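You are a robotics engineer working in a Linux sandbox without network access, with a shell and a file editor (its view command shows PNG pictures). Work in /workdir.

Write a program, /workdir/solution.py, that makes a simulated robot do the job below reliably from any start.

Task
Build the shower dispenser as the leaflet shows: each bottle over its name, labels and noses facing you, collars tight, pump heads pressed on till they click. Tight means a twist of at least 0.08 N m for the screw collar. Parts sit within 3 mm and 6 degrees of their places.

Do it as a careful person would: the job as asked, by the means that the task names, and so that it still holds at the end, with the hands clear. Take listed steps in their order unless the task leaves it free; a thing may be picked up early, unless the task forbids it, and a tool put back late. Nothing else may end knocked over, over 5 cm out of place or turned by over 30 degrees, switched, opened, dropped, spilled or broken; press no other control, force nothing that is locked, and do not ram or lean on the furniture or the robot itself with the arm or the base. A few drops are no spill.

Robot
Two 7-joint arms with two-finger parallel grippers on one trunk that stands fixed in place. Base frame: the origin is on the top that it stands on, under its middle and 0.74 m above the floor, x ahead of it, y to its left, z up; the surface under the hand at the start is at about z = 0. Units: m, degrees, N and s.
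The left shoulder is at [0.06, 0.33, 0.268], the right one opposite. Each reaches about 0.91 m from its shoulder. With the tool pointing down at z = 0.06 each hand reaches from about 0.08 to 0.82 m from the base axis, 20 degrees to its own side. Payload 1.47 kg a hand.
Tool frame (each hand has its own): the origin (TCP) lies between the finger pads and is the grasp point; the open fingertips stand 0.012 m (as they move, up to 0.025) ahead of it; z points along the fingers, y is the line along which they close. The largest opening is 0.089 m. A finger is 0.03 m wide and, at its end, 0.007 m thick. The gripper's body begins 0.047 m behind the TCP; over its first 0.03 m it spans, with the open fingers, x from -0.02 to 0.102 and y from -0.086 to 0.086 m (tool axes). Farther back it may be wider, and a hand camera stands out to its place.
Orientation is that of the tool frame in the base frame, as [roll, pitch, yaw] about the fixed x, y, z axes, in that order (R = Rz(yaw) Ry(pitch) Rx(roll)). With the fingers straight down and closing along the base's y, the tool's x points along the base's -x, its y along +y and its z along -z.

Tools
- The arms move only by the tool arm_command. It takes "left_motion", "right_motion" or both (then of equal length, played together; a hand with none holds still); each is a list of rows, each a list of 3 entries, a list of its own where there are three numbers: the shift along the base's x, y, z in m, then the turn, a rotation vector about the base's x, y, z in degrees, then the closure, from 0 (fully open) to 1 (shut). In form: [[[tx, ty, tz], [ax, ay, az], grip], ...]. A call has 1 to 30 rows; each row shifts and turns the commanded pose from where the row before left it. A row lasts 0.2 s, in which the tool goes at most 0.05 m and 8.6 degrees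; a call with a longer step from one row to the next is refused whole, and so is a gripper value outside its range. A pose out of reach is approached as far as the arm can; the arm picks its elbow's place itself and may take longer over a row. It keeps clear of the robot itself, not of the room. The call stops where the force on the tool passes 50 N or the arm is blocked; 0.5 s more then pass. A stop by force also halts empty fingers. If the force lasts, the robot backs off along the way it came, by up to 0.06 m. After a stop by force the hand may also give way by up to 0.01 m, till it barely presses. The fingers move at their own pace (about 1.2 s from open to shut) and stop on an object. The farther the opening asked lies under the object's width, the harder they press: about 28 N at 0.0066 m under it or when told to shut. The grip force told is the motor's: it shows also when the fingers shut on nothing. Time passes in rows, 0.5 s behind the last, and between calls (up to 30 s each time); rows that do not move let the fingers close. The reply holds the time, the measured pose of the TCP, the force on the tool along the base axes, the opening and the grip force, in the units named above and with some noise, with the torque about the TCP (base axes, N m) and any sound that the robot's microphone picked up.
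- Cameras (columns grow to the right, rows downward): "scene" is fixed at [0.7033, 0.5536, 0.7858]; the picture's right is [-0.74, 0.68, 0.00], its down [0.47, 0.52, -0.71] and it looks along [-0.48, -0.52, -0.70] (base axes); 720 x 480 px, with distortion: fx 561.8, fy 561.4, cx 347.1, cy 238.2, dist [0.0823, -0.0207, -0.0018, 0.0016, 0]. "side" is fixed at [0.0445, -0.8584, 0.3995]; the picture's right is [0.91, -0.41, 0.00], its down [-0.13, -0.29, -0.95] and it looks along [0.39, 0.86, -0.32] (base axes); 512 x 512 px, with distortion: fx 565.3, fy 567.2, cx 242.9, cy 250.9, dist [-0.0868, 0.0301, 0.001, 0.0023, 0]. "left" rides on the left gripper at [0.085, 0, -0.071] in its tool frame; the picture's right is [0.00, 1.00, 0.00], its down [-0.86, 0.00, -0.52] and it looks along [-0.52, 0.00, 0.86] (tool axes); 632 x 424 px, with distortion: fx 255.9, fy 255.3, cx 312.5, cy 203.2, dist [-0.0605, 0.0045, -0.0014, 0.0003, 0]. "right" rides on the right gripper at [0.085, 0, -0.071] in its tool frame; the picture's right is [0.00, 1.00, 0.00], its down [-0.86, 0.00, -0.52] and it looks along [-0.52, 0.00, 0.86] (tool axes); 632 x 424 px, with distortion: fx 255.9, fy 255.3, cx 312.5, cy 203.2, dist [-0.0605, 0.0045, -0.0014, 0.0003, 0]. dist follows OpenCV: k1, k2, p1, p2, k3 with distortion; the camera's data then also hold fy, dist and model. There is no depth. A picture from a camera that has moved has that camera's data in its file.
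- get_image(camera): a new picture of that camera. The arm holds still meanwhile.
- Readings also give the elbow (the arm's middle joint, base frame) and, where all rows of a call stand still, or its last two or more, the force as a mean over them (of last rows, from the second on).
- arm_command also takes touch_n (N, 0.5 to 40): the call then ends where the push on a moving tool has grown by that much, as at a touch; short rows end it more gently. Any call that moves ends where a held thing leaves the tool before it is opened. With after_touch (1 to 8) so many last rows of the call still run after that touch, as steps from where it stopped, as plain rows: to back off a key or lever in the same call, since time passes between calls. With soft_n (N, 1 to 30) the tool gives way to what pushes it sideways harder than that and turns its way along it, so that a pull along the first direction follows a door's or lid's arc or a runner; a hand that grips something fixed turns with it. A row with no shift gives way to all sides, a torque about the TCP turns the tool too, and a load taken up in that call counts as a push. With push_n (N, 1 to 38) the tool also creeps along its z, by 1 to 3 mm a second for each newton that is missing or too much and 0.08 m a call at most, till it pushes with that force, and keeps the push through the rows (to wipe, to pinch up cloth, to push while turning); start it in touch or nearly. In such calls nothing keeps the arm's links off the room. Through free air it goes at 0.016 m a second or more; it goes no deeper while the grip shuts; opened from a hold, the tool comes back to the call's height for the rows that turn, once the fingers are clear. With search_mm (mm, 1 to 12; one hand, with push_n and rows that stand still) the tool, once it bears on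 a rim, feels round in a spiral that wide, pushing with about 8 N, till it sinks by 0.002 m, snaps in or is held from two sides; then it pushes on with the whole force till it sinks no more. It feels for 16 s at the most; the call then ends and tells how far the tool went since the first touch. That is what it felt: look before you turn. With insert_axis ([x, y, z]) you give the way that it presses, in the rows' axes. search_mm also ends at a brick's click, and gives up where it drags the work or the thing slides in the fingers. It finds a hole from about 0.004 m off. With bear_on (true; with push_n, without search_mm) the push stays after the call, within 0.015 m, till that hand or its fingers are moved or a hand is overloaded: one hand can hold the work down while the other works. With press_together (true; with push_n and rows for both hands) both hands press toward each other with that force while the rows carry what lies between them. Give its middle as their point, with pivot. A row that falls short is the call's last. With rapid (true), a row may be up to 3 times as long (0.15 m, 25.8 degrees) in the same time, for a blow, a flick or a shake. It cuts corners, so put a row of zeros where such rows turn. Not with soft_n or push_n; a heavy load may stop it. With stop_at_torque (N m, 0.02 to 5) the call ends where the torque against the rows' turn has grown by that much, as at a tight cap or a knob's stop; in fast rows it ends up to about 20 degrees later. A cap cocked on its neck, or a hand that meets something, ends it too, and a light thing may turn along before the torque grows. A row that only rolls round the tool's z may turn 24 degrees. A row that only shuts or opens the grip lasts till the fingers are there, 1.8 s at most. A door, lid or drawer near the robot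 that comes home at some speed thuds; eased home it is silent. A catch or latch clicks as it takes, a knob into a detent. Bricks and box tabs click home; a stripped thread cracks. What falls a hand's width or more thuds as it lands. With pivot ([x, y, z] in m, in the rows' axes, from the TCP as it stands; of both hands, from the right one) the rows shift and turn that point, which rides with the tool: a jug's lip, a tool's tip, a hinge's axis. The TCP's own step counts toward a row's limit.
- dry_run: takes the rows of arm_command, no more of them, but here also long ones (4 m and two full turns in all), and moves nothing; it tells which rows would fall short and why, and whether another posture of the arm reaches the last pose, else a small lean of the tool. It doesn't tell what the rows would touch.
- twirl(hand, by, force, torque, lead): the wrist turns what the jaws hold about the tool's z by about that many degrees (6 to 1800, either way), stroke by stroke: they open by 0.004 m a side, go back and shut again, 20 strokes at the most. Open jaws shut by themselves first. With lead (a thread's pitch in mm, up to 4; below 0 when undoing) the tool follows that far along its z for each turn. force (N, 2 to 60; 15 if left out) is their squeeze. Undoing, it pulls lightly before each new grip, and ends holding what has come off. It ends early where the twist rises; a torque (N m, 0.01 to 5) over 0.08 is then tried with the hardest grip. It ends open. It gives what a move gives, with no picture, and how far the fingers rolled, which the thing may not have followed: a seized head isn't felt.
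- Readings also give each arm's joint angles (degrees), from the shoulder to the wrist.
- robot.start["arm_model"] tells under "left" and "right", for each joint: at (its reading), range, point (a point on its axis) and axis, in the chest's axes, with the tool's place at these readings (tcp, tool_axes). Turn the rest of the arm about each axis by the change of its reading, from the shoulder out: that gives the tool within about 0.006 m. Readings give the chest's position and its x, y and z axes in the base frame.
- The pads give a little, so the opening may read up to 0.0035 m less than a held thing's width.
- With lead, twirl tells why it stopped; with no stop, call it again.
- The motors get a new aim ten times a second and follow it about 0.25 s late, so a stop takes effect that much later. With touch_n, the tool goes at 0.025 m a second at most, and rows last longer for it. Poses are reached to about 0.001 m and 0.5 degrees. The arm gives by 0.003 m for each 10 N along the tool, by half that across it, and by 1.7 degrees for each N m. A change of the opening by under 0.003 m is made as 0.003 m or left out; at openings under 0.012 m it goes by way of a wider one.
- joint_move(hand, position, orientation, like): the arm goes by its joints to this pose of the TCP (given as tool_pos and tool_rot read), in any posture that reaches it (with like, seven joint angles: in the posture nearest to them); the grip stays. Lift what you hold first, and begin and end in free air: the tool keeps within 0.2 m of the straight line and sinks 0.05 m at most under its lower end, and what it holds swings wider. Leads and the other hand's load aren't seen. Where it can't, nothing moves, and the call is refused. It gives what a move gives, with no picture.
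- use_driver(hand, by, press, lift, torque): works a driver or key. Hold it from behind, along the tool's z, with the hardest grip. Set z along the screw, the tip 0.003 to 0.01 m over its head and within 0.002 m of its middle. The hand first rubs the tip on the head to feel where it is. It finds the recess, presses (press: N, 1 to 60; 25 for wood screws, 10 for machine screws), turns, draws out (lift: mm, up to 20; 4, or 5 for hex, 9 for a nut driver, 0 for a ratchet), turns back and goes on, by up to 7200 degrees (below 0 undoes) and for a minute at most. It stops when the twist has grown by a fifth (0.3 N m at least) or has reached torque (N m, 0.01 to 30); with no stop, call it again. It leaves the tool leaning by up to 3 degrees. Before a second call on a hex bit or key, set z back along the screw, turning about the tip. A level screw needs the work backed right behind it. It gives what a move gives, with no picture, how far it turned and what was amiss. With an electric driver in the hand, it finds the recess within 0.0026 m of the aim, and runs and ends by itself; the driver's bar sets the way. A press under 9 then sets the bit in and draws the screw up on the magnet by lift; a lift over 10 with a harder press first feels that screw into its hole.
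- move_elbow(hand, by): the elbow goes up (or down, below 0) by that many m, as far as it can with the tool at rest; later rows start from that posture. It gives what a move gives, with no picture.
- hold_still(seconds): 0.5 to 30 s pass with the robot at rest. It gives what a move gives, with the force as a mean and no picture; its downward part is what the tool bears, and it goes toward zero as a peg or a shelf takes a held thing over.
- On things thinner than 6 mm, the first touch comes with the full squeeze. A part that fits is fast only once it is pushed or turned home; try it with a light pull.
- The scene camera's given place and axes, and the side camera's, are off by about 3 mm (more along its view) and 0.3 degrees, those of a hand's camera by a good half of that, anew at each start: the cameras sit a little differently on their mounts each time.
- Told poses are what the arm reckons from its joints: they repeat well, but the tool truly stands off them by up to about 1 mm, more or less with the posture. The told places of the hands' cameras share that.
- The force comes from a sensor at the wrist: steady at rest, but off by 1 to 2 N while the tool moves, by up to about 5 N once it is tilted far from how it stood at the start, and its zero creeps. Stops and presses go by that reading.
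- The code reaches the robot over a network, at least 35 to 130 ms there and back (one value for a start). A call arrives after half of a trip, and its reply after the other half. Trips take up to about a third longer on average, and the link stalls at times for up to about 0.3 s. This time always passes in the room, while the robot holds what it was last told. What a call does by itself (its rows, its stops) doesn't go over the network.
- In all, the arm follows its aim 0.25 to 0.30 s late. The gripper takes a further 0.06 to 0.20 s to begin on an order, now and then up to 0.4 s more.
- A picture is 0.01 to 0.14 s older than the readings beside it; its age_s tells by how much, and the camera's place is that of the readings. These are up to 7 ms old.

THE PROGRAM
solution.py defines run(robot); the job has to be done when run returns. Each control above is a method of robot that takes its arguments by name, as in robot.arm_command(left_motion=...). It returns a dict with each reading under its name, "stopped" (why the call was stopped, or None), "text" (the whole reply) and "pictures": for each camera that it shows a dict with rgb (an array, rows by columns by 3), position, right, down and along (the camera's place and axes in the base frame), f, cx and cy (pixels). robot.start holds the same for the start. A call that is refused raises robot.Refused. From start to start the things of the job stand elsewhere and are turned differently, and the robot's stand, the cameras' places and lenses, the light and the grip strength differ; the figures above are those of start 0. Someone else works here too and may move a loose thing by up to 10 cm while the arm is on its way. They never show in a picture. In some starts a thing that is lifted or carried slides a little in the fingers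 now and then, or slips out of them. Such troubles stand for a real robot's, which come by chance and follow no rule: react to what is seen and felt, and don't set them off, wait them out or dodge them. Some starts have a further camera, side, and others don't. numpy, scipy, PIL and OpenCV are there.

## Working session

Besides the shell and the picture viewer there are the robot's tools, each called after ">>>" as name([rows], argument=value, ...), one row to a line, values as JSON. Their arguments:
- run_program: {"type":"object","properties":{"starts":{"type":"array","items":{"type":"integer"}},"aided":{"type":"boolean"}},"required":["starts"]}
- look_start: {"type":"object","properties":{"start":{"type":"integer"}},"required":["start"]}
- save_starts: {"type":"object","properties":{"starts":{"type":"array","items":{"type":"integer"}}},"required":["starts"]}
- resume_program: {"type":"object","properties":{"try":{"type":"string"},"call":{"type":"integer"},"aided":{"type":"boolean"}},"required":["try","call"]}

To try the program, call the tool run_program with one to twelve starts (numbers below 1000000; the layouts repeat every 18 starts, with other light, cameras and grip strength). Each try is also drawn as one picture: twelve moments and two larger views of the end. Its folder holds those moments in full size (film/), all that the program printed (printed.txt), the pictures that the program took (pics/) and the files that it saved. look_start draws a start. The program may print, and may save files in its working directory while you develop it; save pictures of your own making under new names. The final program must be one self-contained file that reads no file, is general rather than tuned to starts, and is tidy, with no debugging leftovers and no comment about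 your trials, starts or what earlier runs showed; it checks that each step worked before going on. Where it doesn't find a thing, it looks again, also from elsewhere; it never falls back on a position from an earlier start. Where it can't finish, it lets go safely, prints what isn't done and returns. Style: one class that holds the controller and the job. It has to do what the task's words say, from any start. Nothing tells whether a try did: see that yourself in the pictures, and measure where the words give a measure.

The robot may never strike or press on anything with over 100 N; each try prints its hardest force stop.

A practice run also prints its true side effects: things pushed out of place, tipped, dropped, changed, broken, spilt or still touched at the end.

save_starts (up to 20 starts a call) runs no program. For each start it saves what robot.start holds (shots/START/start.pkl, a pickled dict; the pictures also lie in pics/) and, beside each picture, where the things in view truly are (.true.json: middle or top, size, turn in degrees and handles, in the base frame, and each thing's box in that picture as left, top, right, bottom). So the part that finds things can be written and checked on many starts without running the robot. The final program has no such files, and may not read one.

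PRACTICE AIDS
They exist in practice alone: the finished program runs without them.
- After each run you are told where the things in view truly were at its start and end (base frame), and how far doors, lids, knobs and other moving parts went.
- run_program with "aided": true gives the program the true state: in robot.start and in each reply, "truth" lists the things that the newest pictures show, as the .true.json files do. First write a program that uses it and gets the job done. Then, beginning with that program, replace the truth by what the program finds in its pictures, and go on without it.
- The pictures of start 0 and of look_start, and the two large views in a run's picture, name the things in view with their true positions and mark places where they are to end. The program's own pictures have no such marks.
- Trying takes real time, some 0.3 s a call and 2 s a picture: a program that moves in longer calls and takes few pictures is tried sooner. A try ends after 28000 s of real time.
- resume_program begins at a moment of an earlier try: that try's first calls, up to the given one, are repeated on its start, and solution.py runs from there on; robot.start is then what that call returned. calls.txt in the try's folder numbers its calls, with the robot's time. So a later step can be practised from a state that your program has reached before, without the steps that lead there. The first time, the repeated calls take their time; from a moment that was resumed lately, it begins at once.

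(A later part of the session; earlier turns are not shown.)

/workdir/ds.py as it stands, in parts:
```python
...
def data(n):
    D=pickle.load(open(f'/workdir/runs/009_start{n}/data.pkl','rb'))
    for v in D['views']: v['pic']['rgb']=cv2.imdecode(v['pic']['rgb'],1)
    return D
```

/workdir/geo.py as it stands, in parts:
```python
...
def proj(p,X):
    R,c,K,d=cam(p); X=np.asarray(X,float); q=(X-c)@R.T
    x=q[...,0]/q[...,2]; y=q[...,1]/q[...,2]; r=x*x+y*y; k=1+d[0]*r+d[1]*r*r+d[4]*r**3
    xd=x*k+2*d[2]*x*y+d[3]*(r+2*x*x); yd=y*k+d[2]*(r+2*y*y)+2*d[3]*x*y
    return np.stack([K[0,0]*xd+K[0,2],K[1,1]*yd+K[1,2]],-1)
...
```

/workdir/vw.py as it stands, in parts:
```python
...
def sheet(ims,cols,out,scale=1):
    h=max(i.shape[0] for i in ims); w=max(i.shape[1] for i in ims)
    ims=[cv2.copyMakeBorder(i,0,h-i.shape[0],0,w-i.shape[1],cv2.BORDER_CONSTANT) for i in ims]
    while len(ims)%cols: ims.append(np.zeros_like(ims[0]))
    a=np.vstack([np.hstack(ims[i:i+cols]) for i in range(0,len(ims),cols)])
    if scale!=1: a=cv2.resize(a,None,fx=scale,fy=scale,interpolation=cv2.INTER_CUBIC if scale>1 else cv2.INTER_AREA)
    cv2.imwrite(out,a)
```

View /workdir/v/a.png

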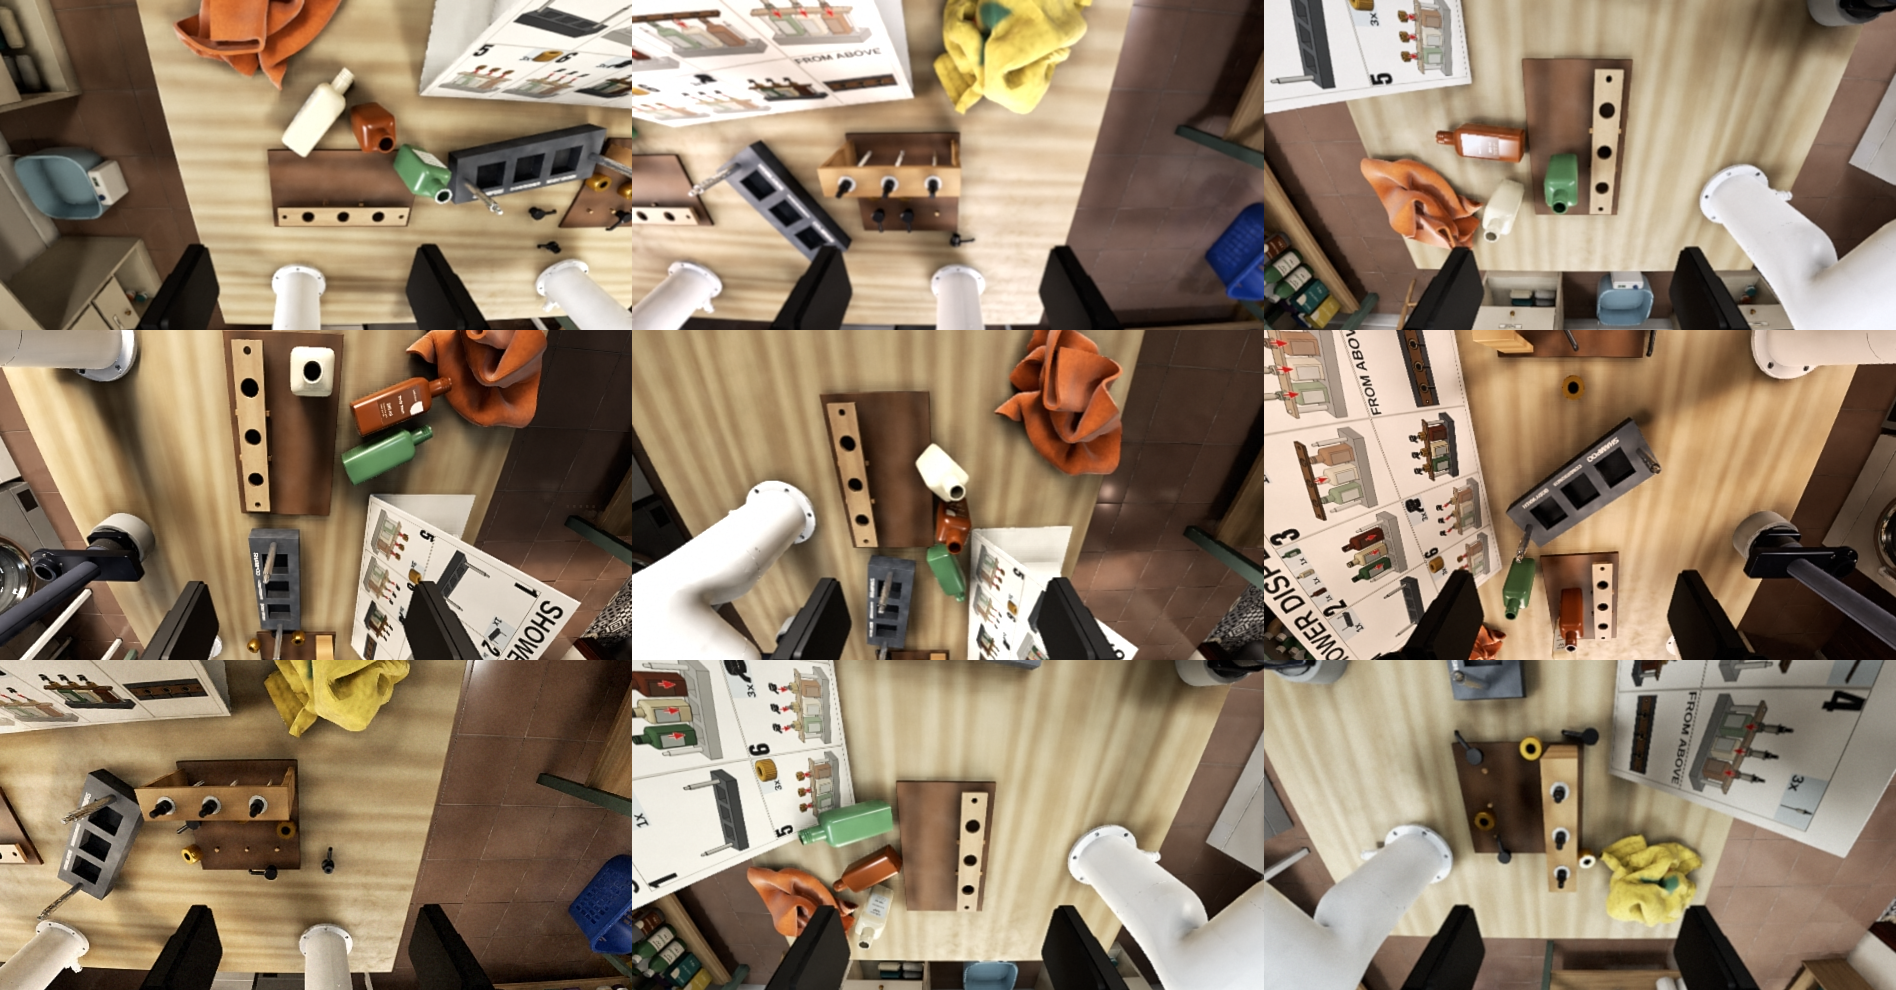

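```bash
cd /workdir; ls; cat base.py; cat kin.py
```

```text
base.py
ds.py
geo.py
kin.py
pics
pr.sh
runs
shots
solution.py
start0
tr.py
v
vw.py
import numpy as np, cv2, pickle
from scipy.spatial.transform import Rotation as Rot
def down(yaw=0., pitch=0.):
    # yaw 0: camera on robot side looking +x ; pitch>0 tips fingers forward
    return Rot.from_euler('z',yaw,degrees=True).as_matrix() @ Rot.from_euler('y',-pitch,degrees=True).as_matrix() @ np.diag([-1.,1,-1])
class B:
    def __init__(s,robot):
        s.r=robot; s.s=robot.start; s.g={'left':0.,'right':0.}; s.n=0
    def pose(s,h):
        return np.array(s.s[h+'_tool_pos']), Rot.from_euler('xyz',s.s[h+'_tool_rot'],degrees=True).as_matrix()
    def cmd(s,h,rows,**k):
        s.s=s.r.arm_command(**{h+'_motion':rows},**k)
        if s.s['stopped']: print('stopped',s.s['stopped'])
        return s.s
    def move(s,h,p=None,R=None,g=None,step=0.04,**k):
        p0,R0=s.pose(h)
        p=p0 if p is None else np.array(p,float); R=R0 if R is None else R
        if g is not None: s.g[h]=g
        rv=Rot.from_matrix(R@R0.T).as_rotvec(degrees=True); d=p-p0
        n=int(max(1,np.ceil(np.linalg.norm(d)/step),np.ceil(np.linalg.norm(rv)/8)))
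        rows=[[list(d/n),list(rv/n),s.g[h]]]*n
        for i in range(0,n,30): s.cmd(h,rows[i:i+30],**k)
        return s.s
    def grip(s,h,w):
        s.g[h]=float(np.clip(1-w/0.089,0,1)); return s.cmd(h,[[[0,0,0],[0,0,0],s.g[h]]])
    def pic(s,cam,name=None):
        r=s.r.get_image(camera=cam); p=r['pictures'][cam]
        if name:
            pickle.dump({'pic':p,'read':{k:v for k,v in r.items() if k!='pictures'}},open(name+'.pkl','wb'))
        return p
    def campose(s,h,c,R):
        return s.move(h,np.array(c)-R@np.array([0.085,0,-0.071]),R)
    def az(s,h,p):
        return np.degrees(np.arctan2(p[1]-(0.33 if h=='left' else -0.33),p[0]-0.06))
    def yaw(s,h):
        p,R=s.pose(h); return np.degrees(np.arctan2(-R[1,0],-R[0,0]))
    def go(s,h,p,yaw=None,g=None,step=0.04,**k):
        # vertical tool, turning the way the wrist allows
        p0,R0=s.pose(h); y0=s.yaw(h); p=np.array(p,float)
        if yaw is None: yaw=y0
        a0=s.az(h,p0); a1=s.az(h,p)
        j7=s.s[h+'_joint angles'][6]
        sg=1 if h=='left' else -1
        psi0=(y0-a0)%360; ref=(180+sg*j7)
        psi0+=360*round((ref-psi0)/360)
        turn=((yaw-a1)%360+a1)-(psi0+a0)
        if g is not None: s.g[h]=g
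        n=int(max(1,np.ceil(np.linalg.norm(p-p0)/step),np.ceil(abs(turn)/(22 if np.linalg.norm(p-p0)<1e-3 else 8))))
        rows=[];Rp=R0
        res=Rot.from_matrix(down(y0)@R0.T).as_rotvec()
        for i in range(1,n+1):
            Ri=Rot.from_euler('z',turn*i/n,degrees=True).as_matrix()@Rot.from_rotvec(res*i/n).as_matrix()@R0
            rows.append([list((p-p0)/n),list(Rot.from_matrix(Ri@Rp.T).as_rotvec(degrees=True)),s.g[h]]); Rp=Ri
        for i in range(0,n,30): s.cmd(h,rows[i:i+30],**k)
        return s.s
    def rel(s,h,d,n=1,**k):
        return s.cmd(h,[[list(np.array(d,float)/n),[0,0,0],s.g[h]]]*n,**k)
    def say(s,h,tag=''):
        r=s.s; print(tag,r['time'],r[h+'_tool_pos'],r[h+'_tool_rot'],'F',r[h+'_force'],'T',r[h+'_ft_torque'],'o',r[h+'_opening'],r[h+'_grasp_force'],[round(j) for j in r[h+'_joint angles']],[l for l in r['text'].split('\n') if not l.startswith(('left_','right_','chest','time','left joints','right joints'))])
    def tru(s,name,cam='scene'):
        r=s.r.get_image(camera=cam)
        T=r['truth']; T=T['things'] if isinstance(T,dict) else T
        return [t for t in T if name in t['name']]
def frame(c,yaw):
    R=Rot.from_euler('z',yaw,degrees=True).as_matrix(); c=np.array([c[0],c[1],0.])
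    return lambda x,y,z: c+R@np.array([x,y,z])
import numpy as np
from scipy.spatial.transform import Rotation
def skew(a): return np.array([[0,-a[2],a[1]],[a[2],0,-a[0]],[-a[1],a[0],0.]])
class K:
    def __init__(s,start,h):
        m=start['arm_model'][h]; C=np.array(start['chest axes']).T; c=np.array(start['chest position'])
        s.at=np.radians(m['at']); s.lim=np.radians(m['range']); s.pt=np.array(m['point'])@C.T+c
        s.ax=np.array(m['axis'])@C.T; s.ax/=np.linalg.norm(s.ax,axis=1,keepdims=True)
        s.S=np.array([skew(a) for a in s.ax]); s.S2=s.S@s.S
        s.p=C@m['tcp']+c; s.R=C@np.array(m['tool_axes']).T
    def fk(s,q):
        d=q-s.at; E=np.eye(3)+np.sin(d)[:,None,None]*s.S+(1-np.cos(d))[:,None,None]*s.S2
        R=np.eye(3); t=np.zeros(3); P=[];A=[]
        for i in range(7):
            P.append(R@s.pt[i]+t); A.append(R@s.ax[i]); R=R@E[i]; t=P[-1]-R@s.pt[i]
        return R@s.p+t,R@s.R,np.array(P),np.array(A)
    def ik(s,p,R,q0,w=(1,1,.15,1,1,1,1)):
        q=q0.copy(); W=np.array(w)
        for it in range(60):
            pp,RR,P,A=s.fk(q); e=np.r_[p-pp,0.3*Rotation.from_matrix(R@RR.T).as_rotvec()]
            if np.linalg.norm(e)<3e-4: return q
            J=np.vstack([np.cross(A,pp-P).T,0.3*A.T])*W
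            dq=W*(J.T@np.linalg.solve(J@J.T+2e-4*np.eye(6),e)); q=q+dq*min(1,0.5/np.abs(dq).max())
            q[[4,6]]=(q[[4,6]]+np.pi)%(2*np.pi)-np.pi
        return None
    def nat(s,p,R):
        az=np.arctan2(p[1]-s.pt[0,1],p[0]-s.pt[0,0]); q=np.radians([0,-10,0,125,0,60,0.]); q[0]=az*s.ax[0,2]
        _,R0,_,A=s.fk(q); q[6]=np.arctan2(np.cross(R0[:,0],R[:,0])@A[6],R0[:,0]@R[:,0])
        return s.ik(np.array(p),R,q)
```

```bash
cd /workdir; cat geo.py vw.py ds.py tr.py pr.sh; cat solution.py; ls runs
```

```text
import numpy as np, cv2
def cam(p):
    R=np.array([p['right'],p['down'],p['along']],float); U,_,V=np.linalg.svd(R); R=U@V
    K=np.array([[p['f'],0,p['cx']],[0,p.get('fy',p['f']),p['cy']],[0,0,1.]])
    return R,np.array(p['position'],float),K,np.array(p.get('dist',[0]*5),float)
def proj(p,X):
    R,c,K,d=cam(p); X=np.asarray(X,float); q=(X-c)@R.T
    x=q[...,0]/q[...,2]; y=q[...,1]/q[...,2]; r=x*x+y*y; k=1+d[0]*r+d[1]*r*r+d[4]*r**3
    xd=x*k+2*d[2]*x*y+d[3]*(r+2*x*x); yd=y*k+d[2]*(r+2*y*y)+2*d[3]*x*y
    return np.stack([K[0,0]*xd+K[0,2],K[1,1]*yd+K[1,2]],-1)
def ray(p,uv):
    R,c,K,d=cam(p); n=cv2.undistortPointsIter(np.array(uv,float).reshape(-1,1,2),K,d,None,None,(3,50,1e-9)).reshape(-1,2)
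    v=np.c_[n,np.ones(len(n))]@R; return c,v/np.linalg.norm(v,axis=1,keepdims=True)
def plane(p,o,a,b,ra,rb,res=0.00025):
    A,Bq=np.meshgrid(np.arange(ra[0],ra[1],res),np.arange(rb[0],rb[1],res))
    X=np.array(o)+A[...,None]*np.array(a)+Bq[...,None]*np.array(b)
    uv=proj(p,X).astype(np.float32)
    return cv2.remap(np.ascontiguousarray(p['rgb'][:,:,::-1]),uv[...,0],uv[...,1],cv2.INTER_CUBIC)
def grid(im,ra,rb,res=0.00025,step=0.01):
    im=im.copy()
    for v in np.arange(np.ceil(ra[0]/step),ra[1]/step):
        x=int(round((v*step-ra[0])/res)); im[::4,min(x,im.shape[1]-1)]=(0,0,255); cv2.putText(im,f'{v*step*1000:.0f}',(x+1,10),0,0.35,(0,255,255))
    for v in np.arange(np.ceil(rb[0]/step),rb[1]/step):
        y=int(round((v*step-rb[0])/res)); im[min(y,im.shape[0]-1),::4]=(0,0,255); cv2.putText(im,f'{v*step*1000:.0f}',(1,y-1),0,0.35,(0,255,255))
    return im
def tri(ps,uvs):
    A=np.zeros((3,3)); b=np.zeros(3)
    for p,uv in zip(ps,uvs):
        c,v=ray(p,[uv]); M=np.eye(3)-np.outer(v[0],v[0]); A+=M; b+=M@c
    return np.linalg.solve(A,b)
import pickle,cv2,numpy as np,sys
def load(p): return pickle.load(open(p,'rb'))
def img(p,rot=True):
    a=load(p)['pic']['rgb'][:,:,::-1]
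    return np.ascontiguousarray(a[::-1,::-1] if rot else a)
def sheet(ims,cols,out,scale=1):
    h=max(i.shape[0] for i in ims); w=max(i.shape[1] for i in ims)
    ims=[cv2.copyMakeBorder(i,0,h-i.shape[0],0,w-i.shape[1],cv2.BORDER_CONSTANT) for i in ims]
    while len(ims)%cols: ims.append(np.zeros_like(ims[0]))
    a=np.vstack([np.hstack(ims[i:i+cols]) for i in range(0,len(ims),cols)])
    if scale!=1: a=cv2.resize(a,None,fx=scale,fy=scale,interpolation=cv2.INTER_CUBIC if scale>1 else cv2.INTER_AREA)
    cv2.imwrite(out,a)
import pickle,cv2,numpy as np
STARTS=[22,23,24,28,29,30,31,32,33,35]
def data(n):
    D=pickle.load(open(f'/workdir/runs/009_start{n}/data.pkl','rb'))
    for v in D['views']: v['pic']['rgb']=cv2.imdecode(v['pic']['rgb'],1)
    return D
import json,pickle,os
def truth(n):
    seen={}
    for c in ['scene','right','left','side']:
        p=f'/workdir/shots/{n}/pics/000_{c}.true.json'
        if not os.path.exists(p): continue
        d=json.load(open(p))
        for t in d['things']:
            seen[(t['name'],tuple(t.get('centre',t.get('top',[]))))]=t
    return [seen[k] for k in sorted(seen)]
d=${1:-$(ls -d runs/* | tail -1)}; echo $d; sed "s/'name': //g;s/'size': \[[^]]*\], //g;s/: the force on the tool changed by[^\"]*//;s/'stops so far[^']*'//" $d/printed.txt | cut -c1-${2:-300}  | grep -v ^stopped; tail -1 $d/calls.txt
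import numpy as np, cv2, pickle
from scipy.spatial.transform import Rotation as Rot
def down(yaw=0., pitch=0.):
    # yaw 0: camera on robot side looking +x ; pitch>0 tips fingers forward
    return Rot.from_euler('z',yaw,degrees=True).as_matrix() @ Rot.from_euler('y',-pitch,degrees=True).as_matrix() @ np.diag([-1.,1,-1])
class B:
    def __init__(s,robot):
        s.r=robot; s.s=robot.start; s.g={'left':0.,'right':0.}; s.n=0
    def pose(s,h):
        return np.array(s.s[h+'_tool_pos']), Rot.from_euler('xyz',s.s[h+'_tool_rot'],degrees=True).as_matrix()
    def cmd(s,h,rows,**k):
        s.s=s.r.arm_command(**{h+'_motion':rows},**k)
        if s.s['stopped']: print('stopped',s.s['stopped'])
        return s.s
    def move(s,h,p=None,R=None,g=None,step=0.04,**k):
        p0,R0=s.pose(h)
        p=p0 if p is None else np.array(p,float); R=R0 if R is None else R
        if g is not None: s.g[h]=g
        rv=Rot.from_matrix(R@R0.T).as_rotvec(degrees=True); d=p-p0
        n=int(max(1,np.ceil(np.linalg.norm(d)/step),np.ceil(np.linalg.norm(rv)/8)))
        rows=[[list(d/n),list(rv/n),s.g[h]]]*n
        for i in range(0,n,30): s.cmd(h,rows[i:i+30],**k)
        return s.s
    def grip(s,h,w):
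        s.g[h]=float(np.clip(1-w/0.089,0,1)); return s.cmd(h,[[[0,0,0],[0,0,0],s.g[h]]])
    def pic(s,cam,name=None):
        r=s.r.get_image(camera=cam); p=r['pictures'][cam]
        if name:
            pickle.dump({'pic':p,'read':{k:v for k,v in r.items() if k!='pictures'}},open(name+'.pkl','wb'))
        return p
    def campose(s,h,c,R):
        return s.move(h,np.array(c)-R@np.array([0.085,0,-0.071]),R)
    def az(s,h,p):
        return np.degrees(np.arctan2(p[1]-(0.33 if h=='left' else -0.33),p[0]-0.06))
    def yaw(s,h):
        p,R=s.pose(h); return np.degrees(np.arctan2(-R[1,0],-R[0,0]))
    def go(s,h,p,yaw=None,g=None,step=0.04,**k):
        # vertical tool, turning the way the wrist allows
        p0,R0=s.pose(h); y0=s.yaw(h); p=np.array(p,float)
        if yaw is None: yaw=y0
        a0=s.az(h,p0); a1=s.az(h,p)
        j7=s.s[h+'_joint angles'][6]
        sg=1 if h=='left' else -1
        psi0=(y0-a0)%360; ref=(180+sg*j7)
        psi0+=360*round((ref-psi0)/360)
        turn=((yaw-a1)%360+a1)-(psi0+a0)
        if g is not None: s.g[h]=g
        n=int(max(1,np.ceil(np.linalg.norm(p-p0)/step),np.ceil(abs(turn)/(22 if np.linalg.norm(p-p0)<1e-3 else 8))))
        rows=[];Rp=R0
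        res=Rot.from_matrix(down(y0)@R0.T).as_rotvec()
        for i in range(1,n+1):
            Ri=Rot.from_euler('z',turn*i/n,degrees=True).as_matrix()@Rot.from_rotvec(res*i/n).as_matrix()@R0
            rows.append([list((p-p0)/n),list(Rot.from_matrix(Ri@Rp.T).as_rotvec(degrees=True)),s.g[h]]); Rp=Ri
        for i in range(0,n,30): s.cmd(h,rows[i:i+30],**k)
        return s.s
    def rel(s,h,d,n=1,**k):
        return s.cmd(h,[[list(np.array(d,float)/n),[0,0,0],s.g[h]]]*n,**k)
    def say(s,h,tag=''):
        r=s.s; print(tag,r['time'],r[h+'_tool_pos'],r[h+'_tool_rot'],'F',r[h+'_force'],'T',r[h+'_ft_torque'],'o',r[h+'_opening'],r[h+'_grasp_force'],[round(j) for j in r[h+'_joint angles']],[l for l in r['text'].split('\n') if not l.startswith(('left_','right_','chest','time','left joints','right joints'))])
    def tru(s,name,cam='scene'):
        r=s.r.get_image(camera=cam)
        T=r['truth']; T=T['things'] if isinstance(T,dict) else T
        return [t for t in T if name in t['name']]
def frame(c,yaw):
    R=Rot.from_euler('z',yaw,degrees=True).as_matrix(); c=np.array([c[0],c[1],0.])
    return lambda x,y,z: c+R@np.array([x,y,z])
import numpy as np
from scipy.spatial.transform import Rotation
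def skew(a): return np.array([[0,-a[2],a[1]],[a[2],0,-a[0]],[-a[1],a[0],0.]])
class K:
    def __init__(s,start,h):
        m=start['arm_model'][h]; C=np.array(start['chest axes']).T; c=np.array(start['chest position'])
        s.at=np.radians(m['at']); s.lim=np.radians(m['range']); s.pt=np.array(m['point'])@C.T+c
        s.ax=np.array(m['axis'])@C.T; s.ax/=np.linalg.norm(s.ax,axis=1,keepdims=True)
        s.S=np.array([skew(a) for a in s.ax]); s.S2=s.S@s.S
        s.p=C@m['tcp']+c; s.R=C@np.array(m['tool_axes']).T
    def fk(s,q):
        d=q-s.at; E=np.eye(3)+np.sin(d)[:,None,None]*s.S+(1-np.cos(d))[:,None,None]*s.S2
        R=np.eye(3); t=np.zeros(3); P=[];A=[]
        for i in range(7):
            P.append(R@s.pt[i]+t); A.append(R@s.ax[i]); R=R@E[i]; t=P[-1]-R@s.pt[i]
        return R@s.p+t,R@s.R,np.array(P),np.array(A)
    def ik(s,p,R,q0,w=(1,1,.15,1,1,1,1)):
        q=q0.copy(); W=np.array(w)
        for it in range(60):
            pp,RR,P,A=s.fk(q); e=np.r_[p-pp,0.3*Rotation.from_matrix(R@RR.T).as_rotvec()]
            if np.linalg.norm(e)<3e-4: return q
            J=np.vstack([np.cross(A,pp-P).T,0.3*A.T])*W
            dq=W*(J.T@np.linalg.solve(J@J.T+2e-4*np.eye(6),e)); q=q+dq*min(1,0.5/np.abs(dq).max())
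            q[[4,6]]=(q[[4,6]]+np.pi)%(2*np.pi)-np.pi
        return None
    def nat(s,p,R):
        az=np.arctan2(p[1]-s.pt[0,1],p[0]-s.pt[0,0]); q=np.radians([0,-10,0,125,0,60,0.]); q[0]=az*s.ax[0,2]
        _,R0,_,A=s.fk(q); q[6]=np.arctan2(np.cross(R0[:,0],R[:,0])@A[6],R0[:,0]@R[:,0])
        return s.ik(np.array(p),R,q)
def run(robot):
    b=B(robot); k={h:K(robot.start,h) for h in ('left','right')}; meta=[]; seen={}
    def jm(h,p,R):
        q=k[h].nat(np.array(p,float),R)
        if q is None or abs(q[6])>2.95 or q[3]>3.1: return False
        try: b.s=robot.joint_move(hand=h,position=list(p),orientation=list(Rot.from_matrix(R).as_euler('xyz',degrees=True)),like=list(np.degrees(q)))
        except robot.Refused as e: return False
        return True
    def pic(h,tag):
        r=robot.get_image(camera=h); p=dict(r['pictures'][h]); p['rgb']=cv2.imencode('.png',p['rgb'])[1]
        meta.append(dict(tag=tag,hand=h,pic=p,pose=b.pose(h),open=b.s[h+'_opening']))
        for t in r['truth']:
            if 'size' in t: seen[(t['name'],tuple(np.round(t['centre'],2)))]=t
    def look(h,c,yaw,dist,pitch,tag):
        R=down(yaw,pitch); d=R@np.array([-np.sin(.28),0,np.cos(.28)])
        p=np.array(c)-dist*d-R@np.array([0.085,0,-0.071])
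        if p[2]<0.19: p=p-d*(0.19-p[2])/-d[2]
        if p[0]>lx-0.08 and abs(p[1]-ly)<0.33: p[2]=max(p[2],0.3)
        if jm(h,p,R): pic(h,tag)
    jm('right',[0.3,-0.47,0.38],down(120))
    for h,sg in (('left',1),('right',-1)):
        for x,y,yaw in ((0.36,-0.05,90),(0.36,0.18,90),(0.45,0.3,180),(0.36,0.17,270),(0.36,0.45,270)):
            if jm(h,[x,sg*y,0.35],down(sg*yaw)): pic(h,'survey')
    L=[t for t in seen.values() if 'leaflet' in t['name']]; lx,ly=L[0]['centre'][:2] if L else (0.6,0)
    T=list(seen.values())
    for h,sg,names in (('left',1,('holder','bottle','bar')),('right',-1,('holder','collar','head'))):
        todo=[t for t in T if t['name'].split()[-1] in names]
        for off in (125,245):
            for t in todo:
                look(h,t['centre'],b.az(h,t['centre'])+sg*off,0.25,10,t['name'])
        if h=='left': jm(h,[0.3,0.47,0.38],down(240))
    pickle.dump(dict(views=meta,truth=list(seen.values()),start={a:v for a,v in robot.start.items() if a!='pictures'}),open('data.pkl','wb'))
002_start1
003_start0
004_start0
005_start0
006_start0
007_start0
008_start3
008_start4
008_start5
009_start22
009_start23
009_start24
009_start28
009_start29
009_start30
009_start31
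009_start32
009_start33
009_start35
```

View /workdir/start0/pics/000_scene.png

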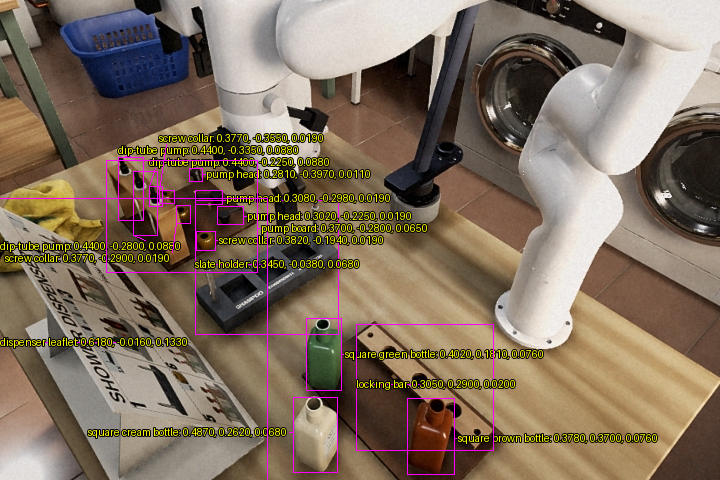

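```bash
cd /workdir; cat > /tmp/a.py <<'E'
import ds,numpy as np
D=ds.data(24)
for t in D['truth']: print({k:(np.round(v,3).tolist() if isinstance(v,(list,float)) and k!='handles' else v) for k,v in t.items() if k not in('box',)})
print([ (v['tag'][:12],v['hand'][0]) for v in D['views']])
print(D['start']['arm_model']['left']['range'], D['start']['arm_model']['right']['range'])
print(D['start'].keys())
E
python /tmp/a.py 2>&1 | cut -c1-260 || true; PYTHONPATH=. python /tmp/a.py | cut -c1-400
```

```text
{'name': 'slate holder', 'centre': [0.348, -0.059, 0.068], 'size': [0.25, 0.09, 0.135], 'yaw': -11.0, 'tilt': 0, 'foot_top_z': [0.0, 0.135]}
{'name': 'square green bottle', 'centre': [0.382, 0.271, 0.076], 'size': [0.046, 0.046, 0.135], 'yaw': -178.0, 'tilt': 0, 'foot_top_z': [0.008, 0.143]}
{'name': 'square cream bottle', 'centre': [0.483, 0.326, 0.068], 'size': [0.046, 0.046, 0.135], 'yaw': 161.0, 'tilt': 0, 'foot_top_z': [0.0, 0.135]}
{'name': 'square brown bottle', 'centre': [0.514, 0.222, 0.023], 'size': [0.046, 0.046, 0.135], 'yaw': -96.0, 'tilt': 90, 'foot_top_z': [0.0, 0.046]}
{'name': 'locking bar', 'centre': [0.315, 0.24, 0.02], 'size': [0.244, 0.04, 0.008], 'yaw': -90.0, 'tilt': 0, 'foot_top_z': [0.016, 0.024]}
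{'name': 'dip-tube pump', 'centre': [0.44, -0.275, 0.088], 'size': [0.022, 0.022, 0.152], 'yaw': -90.0, 'tilt': 0, 'foot_top_z': [0.012, 0.164]}
{'name': 'dip-tube pump', 'centre': [0.44, -0.33, 0.088], 'size': [0.022, 0.022, 0.152], 'yaw': -90.0, 'tilt': 0, 'foot_top_z': [0.012, 0.164]}
{'name': 'dip-tube pump', 'centre': [0.44, -0.385, 0.088], 'size': [0.022, 0.022, 0.152], 'yaw': -90.0, 'tilt': 0, 'foot_top_z': [0.012, 0.164]}
{'name': 'screw collar', 'centre': [0.325, -0.224, 0.016], 'size': [0.032, 0.032, 0.023], 'yaw': 40.0, 'tilt': 19, 'foot_top_z': [-0.002, 0.034]}
{'name': 'pump head', 'centre': [0.302, -0.275, 0.019], 'size': [0.024, 0.055, 0.022], 'yaw': -90.0, 'tilt': 0, 'foot_top_z': [0.008, 0.03]}
{'name': 'screw collar', 'centre': [0.37, -0.33, 0.019], 'size': [0.032, 0.032, 0.023], 'yaw': -90.0, 'tilt': 0, 'foot_top_z': [0.008, 0.031]}
{'name': 'pump head', 'centre': [0.242, -0.33, 0.008], 'size': [0.024, 0.055, 0.022], 'yaw': -99.0, 'tilt': 76, 'foot_top_z': [-0.011, 0.027]}
{'name': 'screw collar', 'centre': [0.392, -0.432, 0.017], 'size': [0.032, 0.032, 0.023], 'yaw': 128.0, 'tilt': 27, 'foot_top_z': [-0.003, 0.038]}
{'name': 'pump head', 'centre': [0.289, -0.395, 0.019], 'size': [0.024, 0.055, 0.022], 'yaw': -177.0, 'tilt': 0, 'foot_top_z': [0.008, 0.03]}
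{'name': 'dispenser leaflet', 'centre': [0.609, -0.076, 0.133], 'size': [0.42, 0.193, 0.265], 'yaw': -92.0, 'tilt': 0, 'foot_top_z': [0.0, 0.265]}
{'name': 'pump board', 'centre': [0.37, -0.33, 0.065], 'size': [0.19, 0.2, 0.13], 'yaw': -90.0, 'tilt': 0, 'foot_top_z': [0.0, 0.13]}
{'name': 'bottle board', 'centre': [0.36, 0.24, 0.008], 'size': [0.27, 0.16, 0.016], 'yaw': -90.0, 'tilt': 0, 'foot_top_z': [0.0, 0.016]}
[('survey', 'l'), ('survey', 'l'), ('survey', 'l'), ('survey', 'l'), ('survey', 'l'), ('survey', 'r'), ('survey', 'r'), ('survey', 'r'), ('survey', 'r'), ('survey', 'r'), ('slate holder', 'l'), ('square green', 'l'), ('square cream', 'l'), ('square brown', 'l'
[[-175.0, 175.0], [-116.0, 118.0], [-175.0, 175.0], [-3.0, 181.0], [-175.0, 175.0], [-95.0, 178.0], [-175.0, 175.0]] [[-175.0, 175.0], [-116.0, 118.0], [-175.0, 175.0], [-3.0, 181.0], [-175.0, 175.0], [-95.0, 178.0], [-175.0, 175.0]]
dict_keys(['stopped', 'text', 'time', 'left_tool_pos', 'left_tool_rot', 'left_force', 'left_ft_torque', 'left_opening', 'left_grasp_force', 'left_joint angles', 'left_elbow', 'right_tool_pos', 'right_tool_rot', 'right_force', 'right_ft_torque', 'right_opening'Traceback (most recent call last):
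  File "/tmp/a.py", line 1, in <module>
    import ds,numpy as np
  File "/workdir/ds.py", line 1, in <module>
    import pickle,cv2,numpy as np
ModuleNotFoundError: No module named 'cv2'
```

```bash
cd /workdir
mkdir -p src; cat > /tmp/a.py <<'E'
import ds,numpy as np,cv2,geo,vw
ims=[]
for n in (22,24,29,32):
    D=ds.data(n)
    for key,half in (('green',70),('cream',70),('brown',70),('collar',35),('head',35),('holder',140)):
        v=[v for v in D['views'] if key in v['tag']][0]
        ts=[t for t in D['truth'] if key in t['name']]
        uv=min((geo.proj(v['pic'],t['centre']) for t in ts),key=lambda u:np.hypot(u[0]-312,u[1]-135))
        h=half*1.3
        M=np.array([[h/105,0,uv[0]-h],[0,h/105,uv[1]-h]])
        ims.append(cv2.warpAffine(v['pic']['rgb'][:,:,::-1],M,(210,210),flags=cv2.INTER_CUBIC|cv2.WARP_INVERSE_MAP)[::-1,::-1].copy())
vw.sheet(ims,6,'v/a.png')
E
python /tmp/a.py
```

```text
(no output)
```

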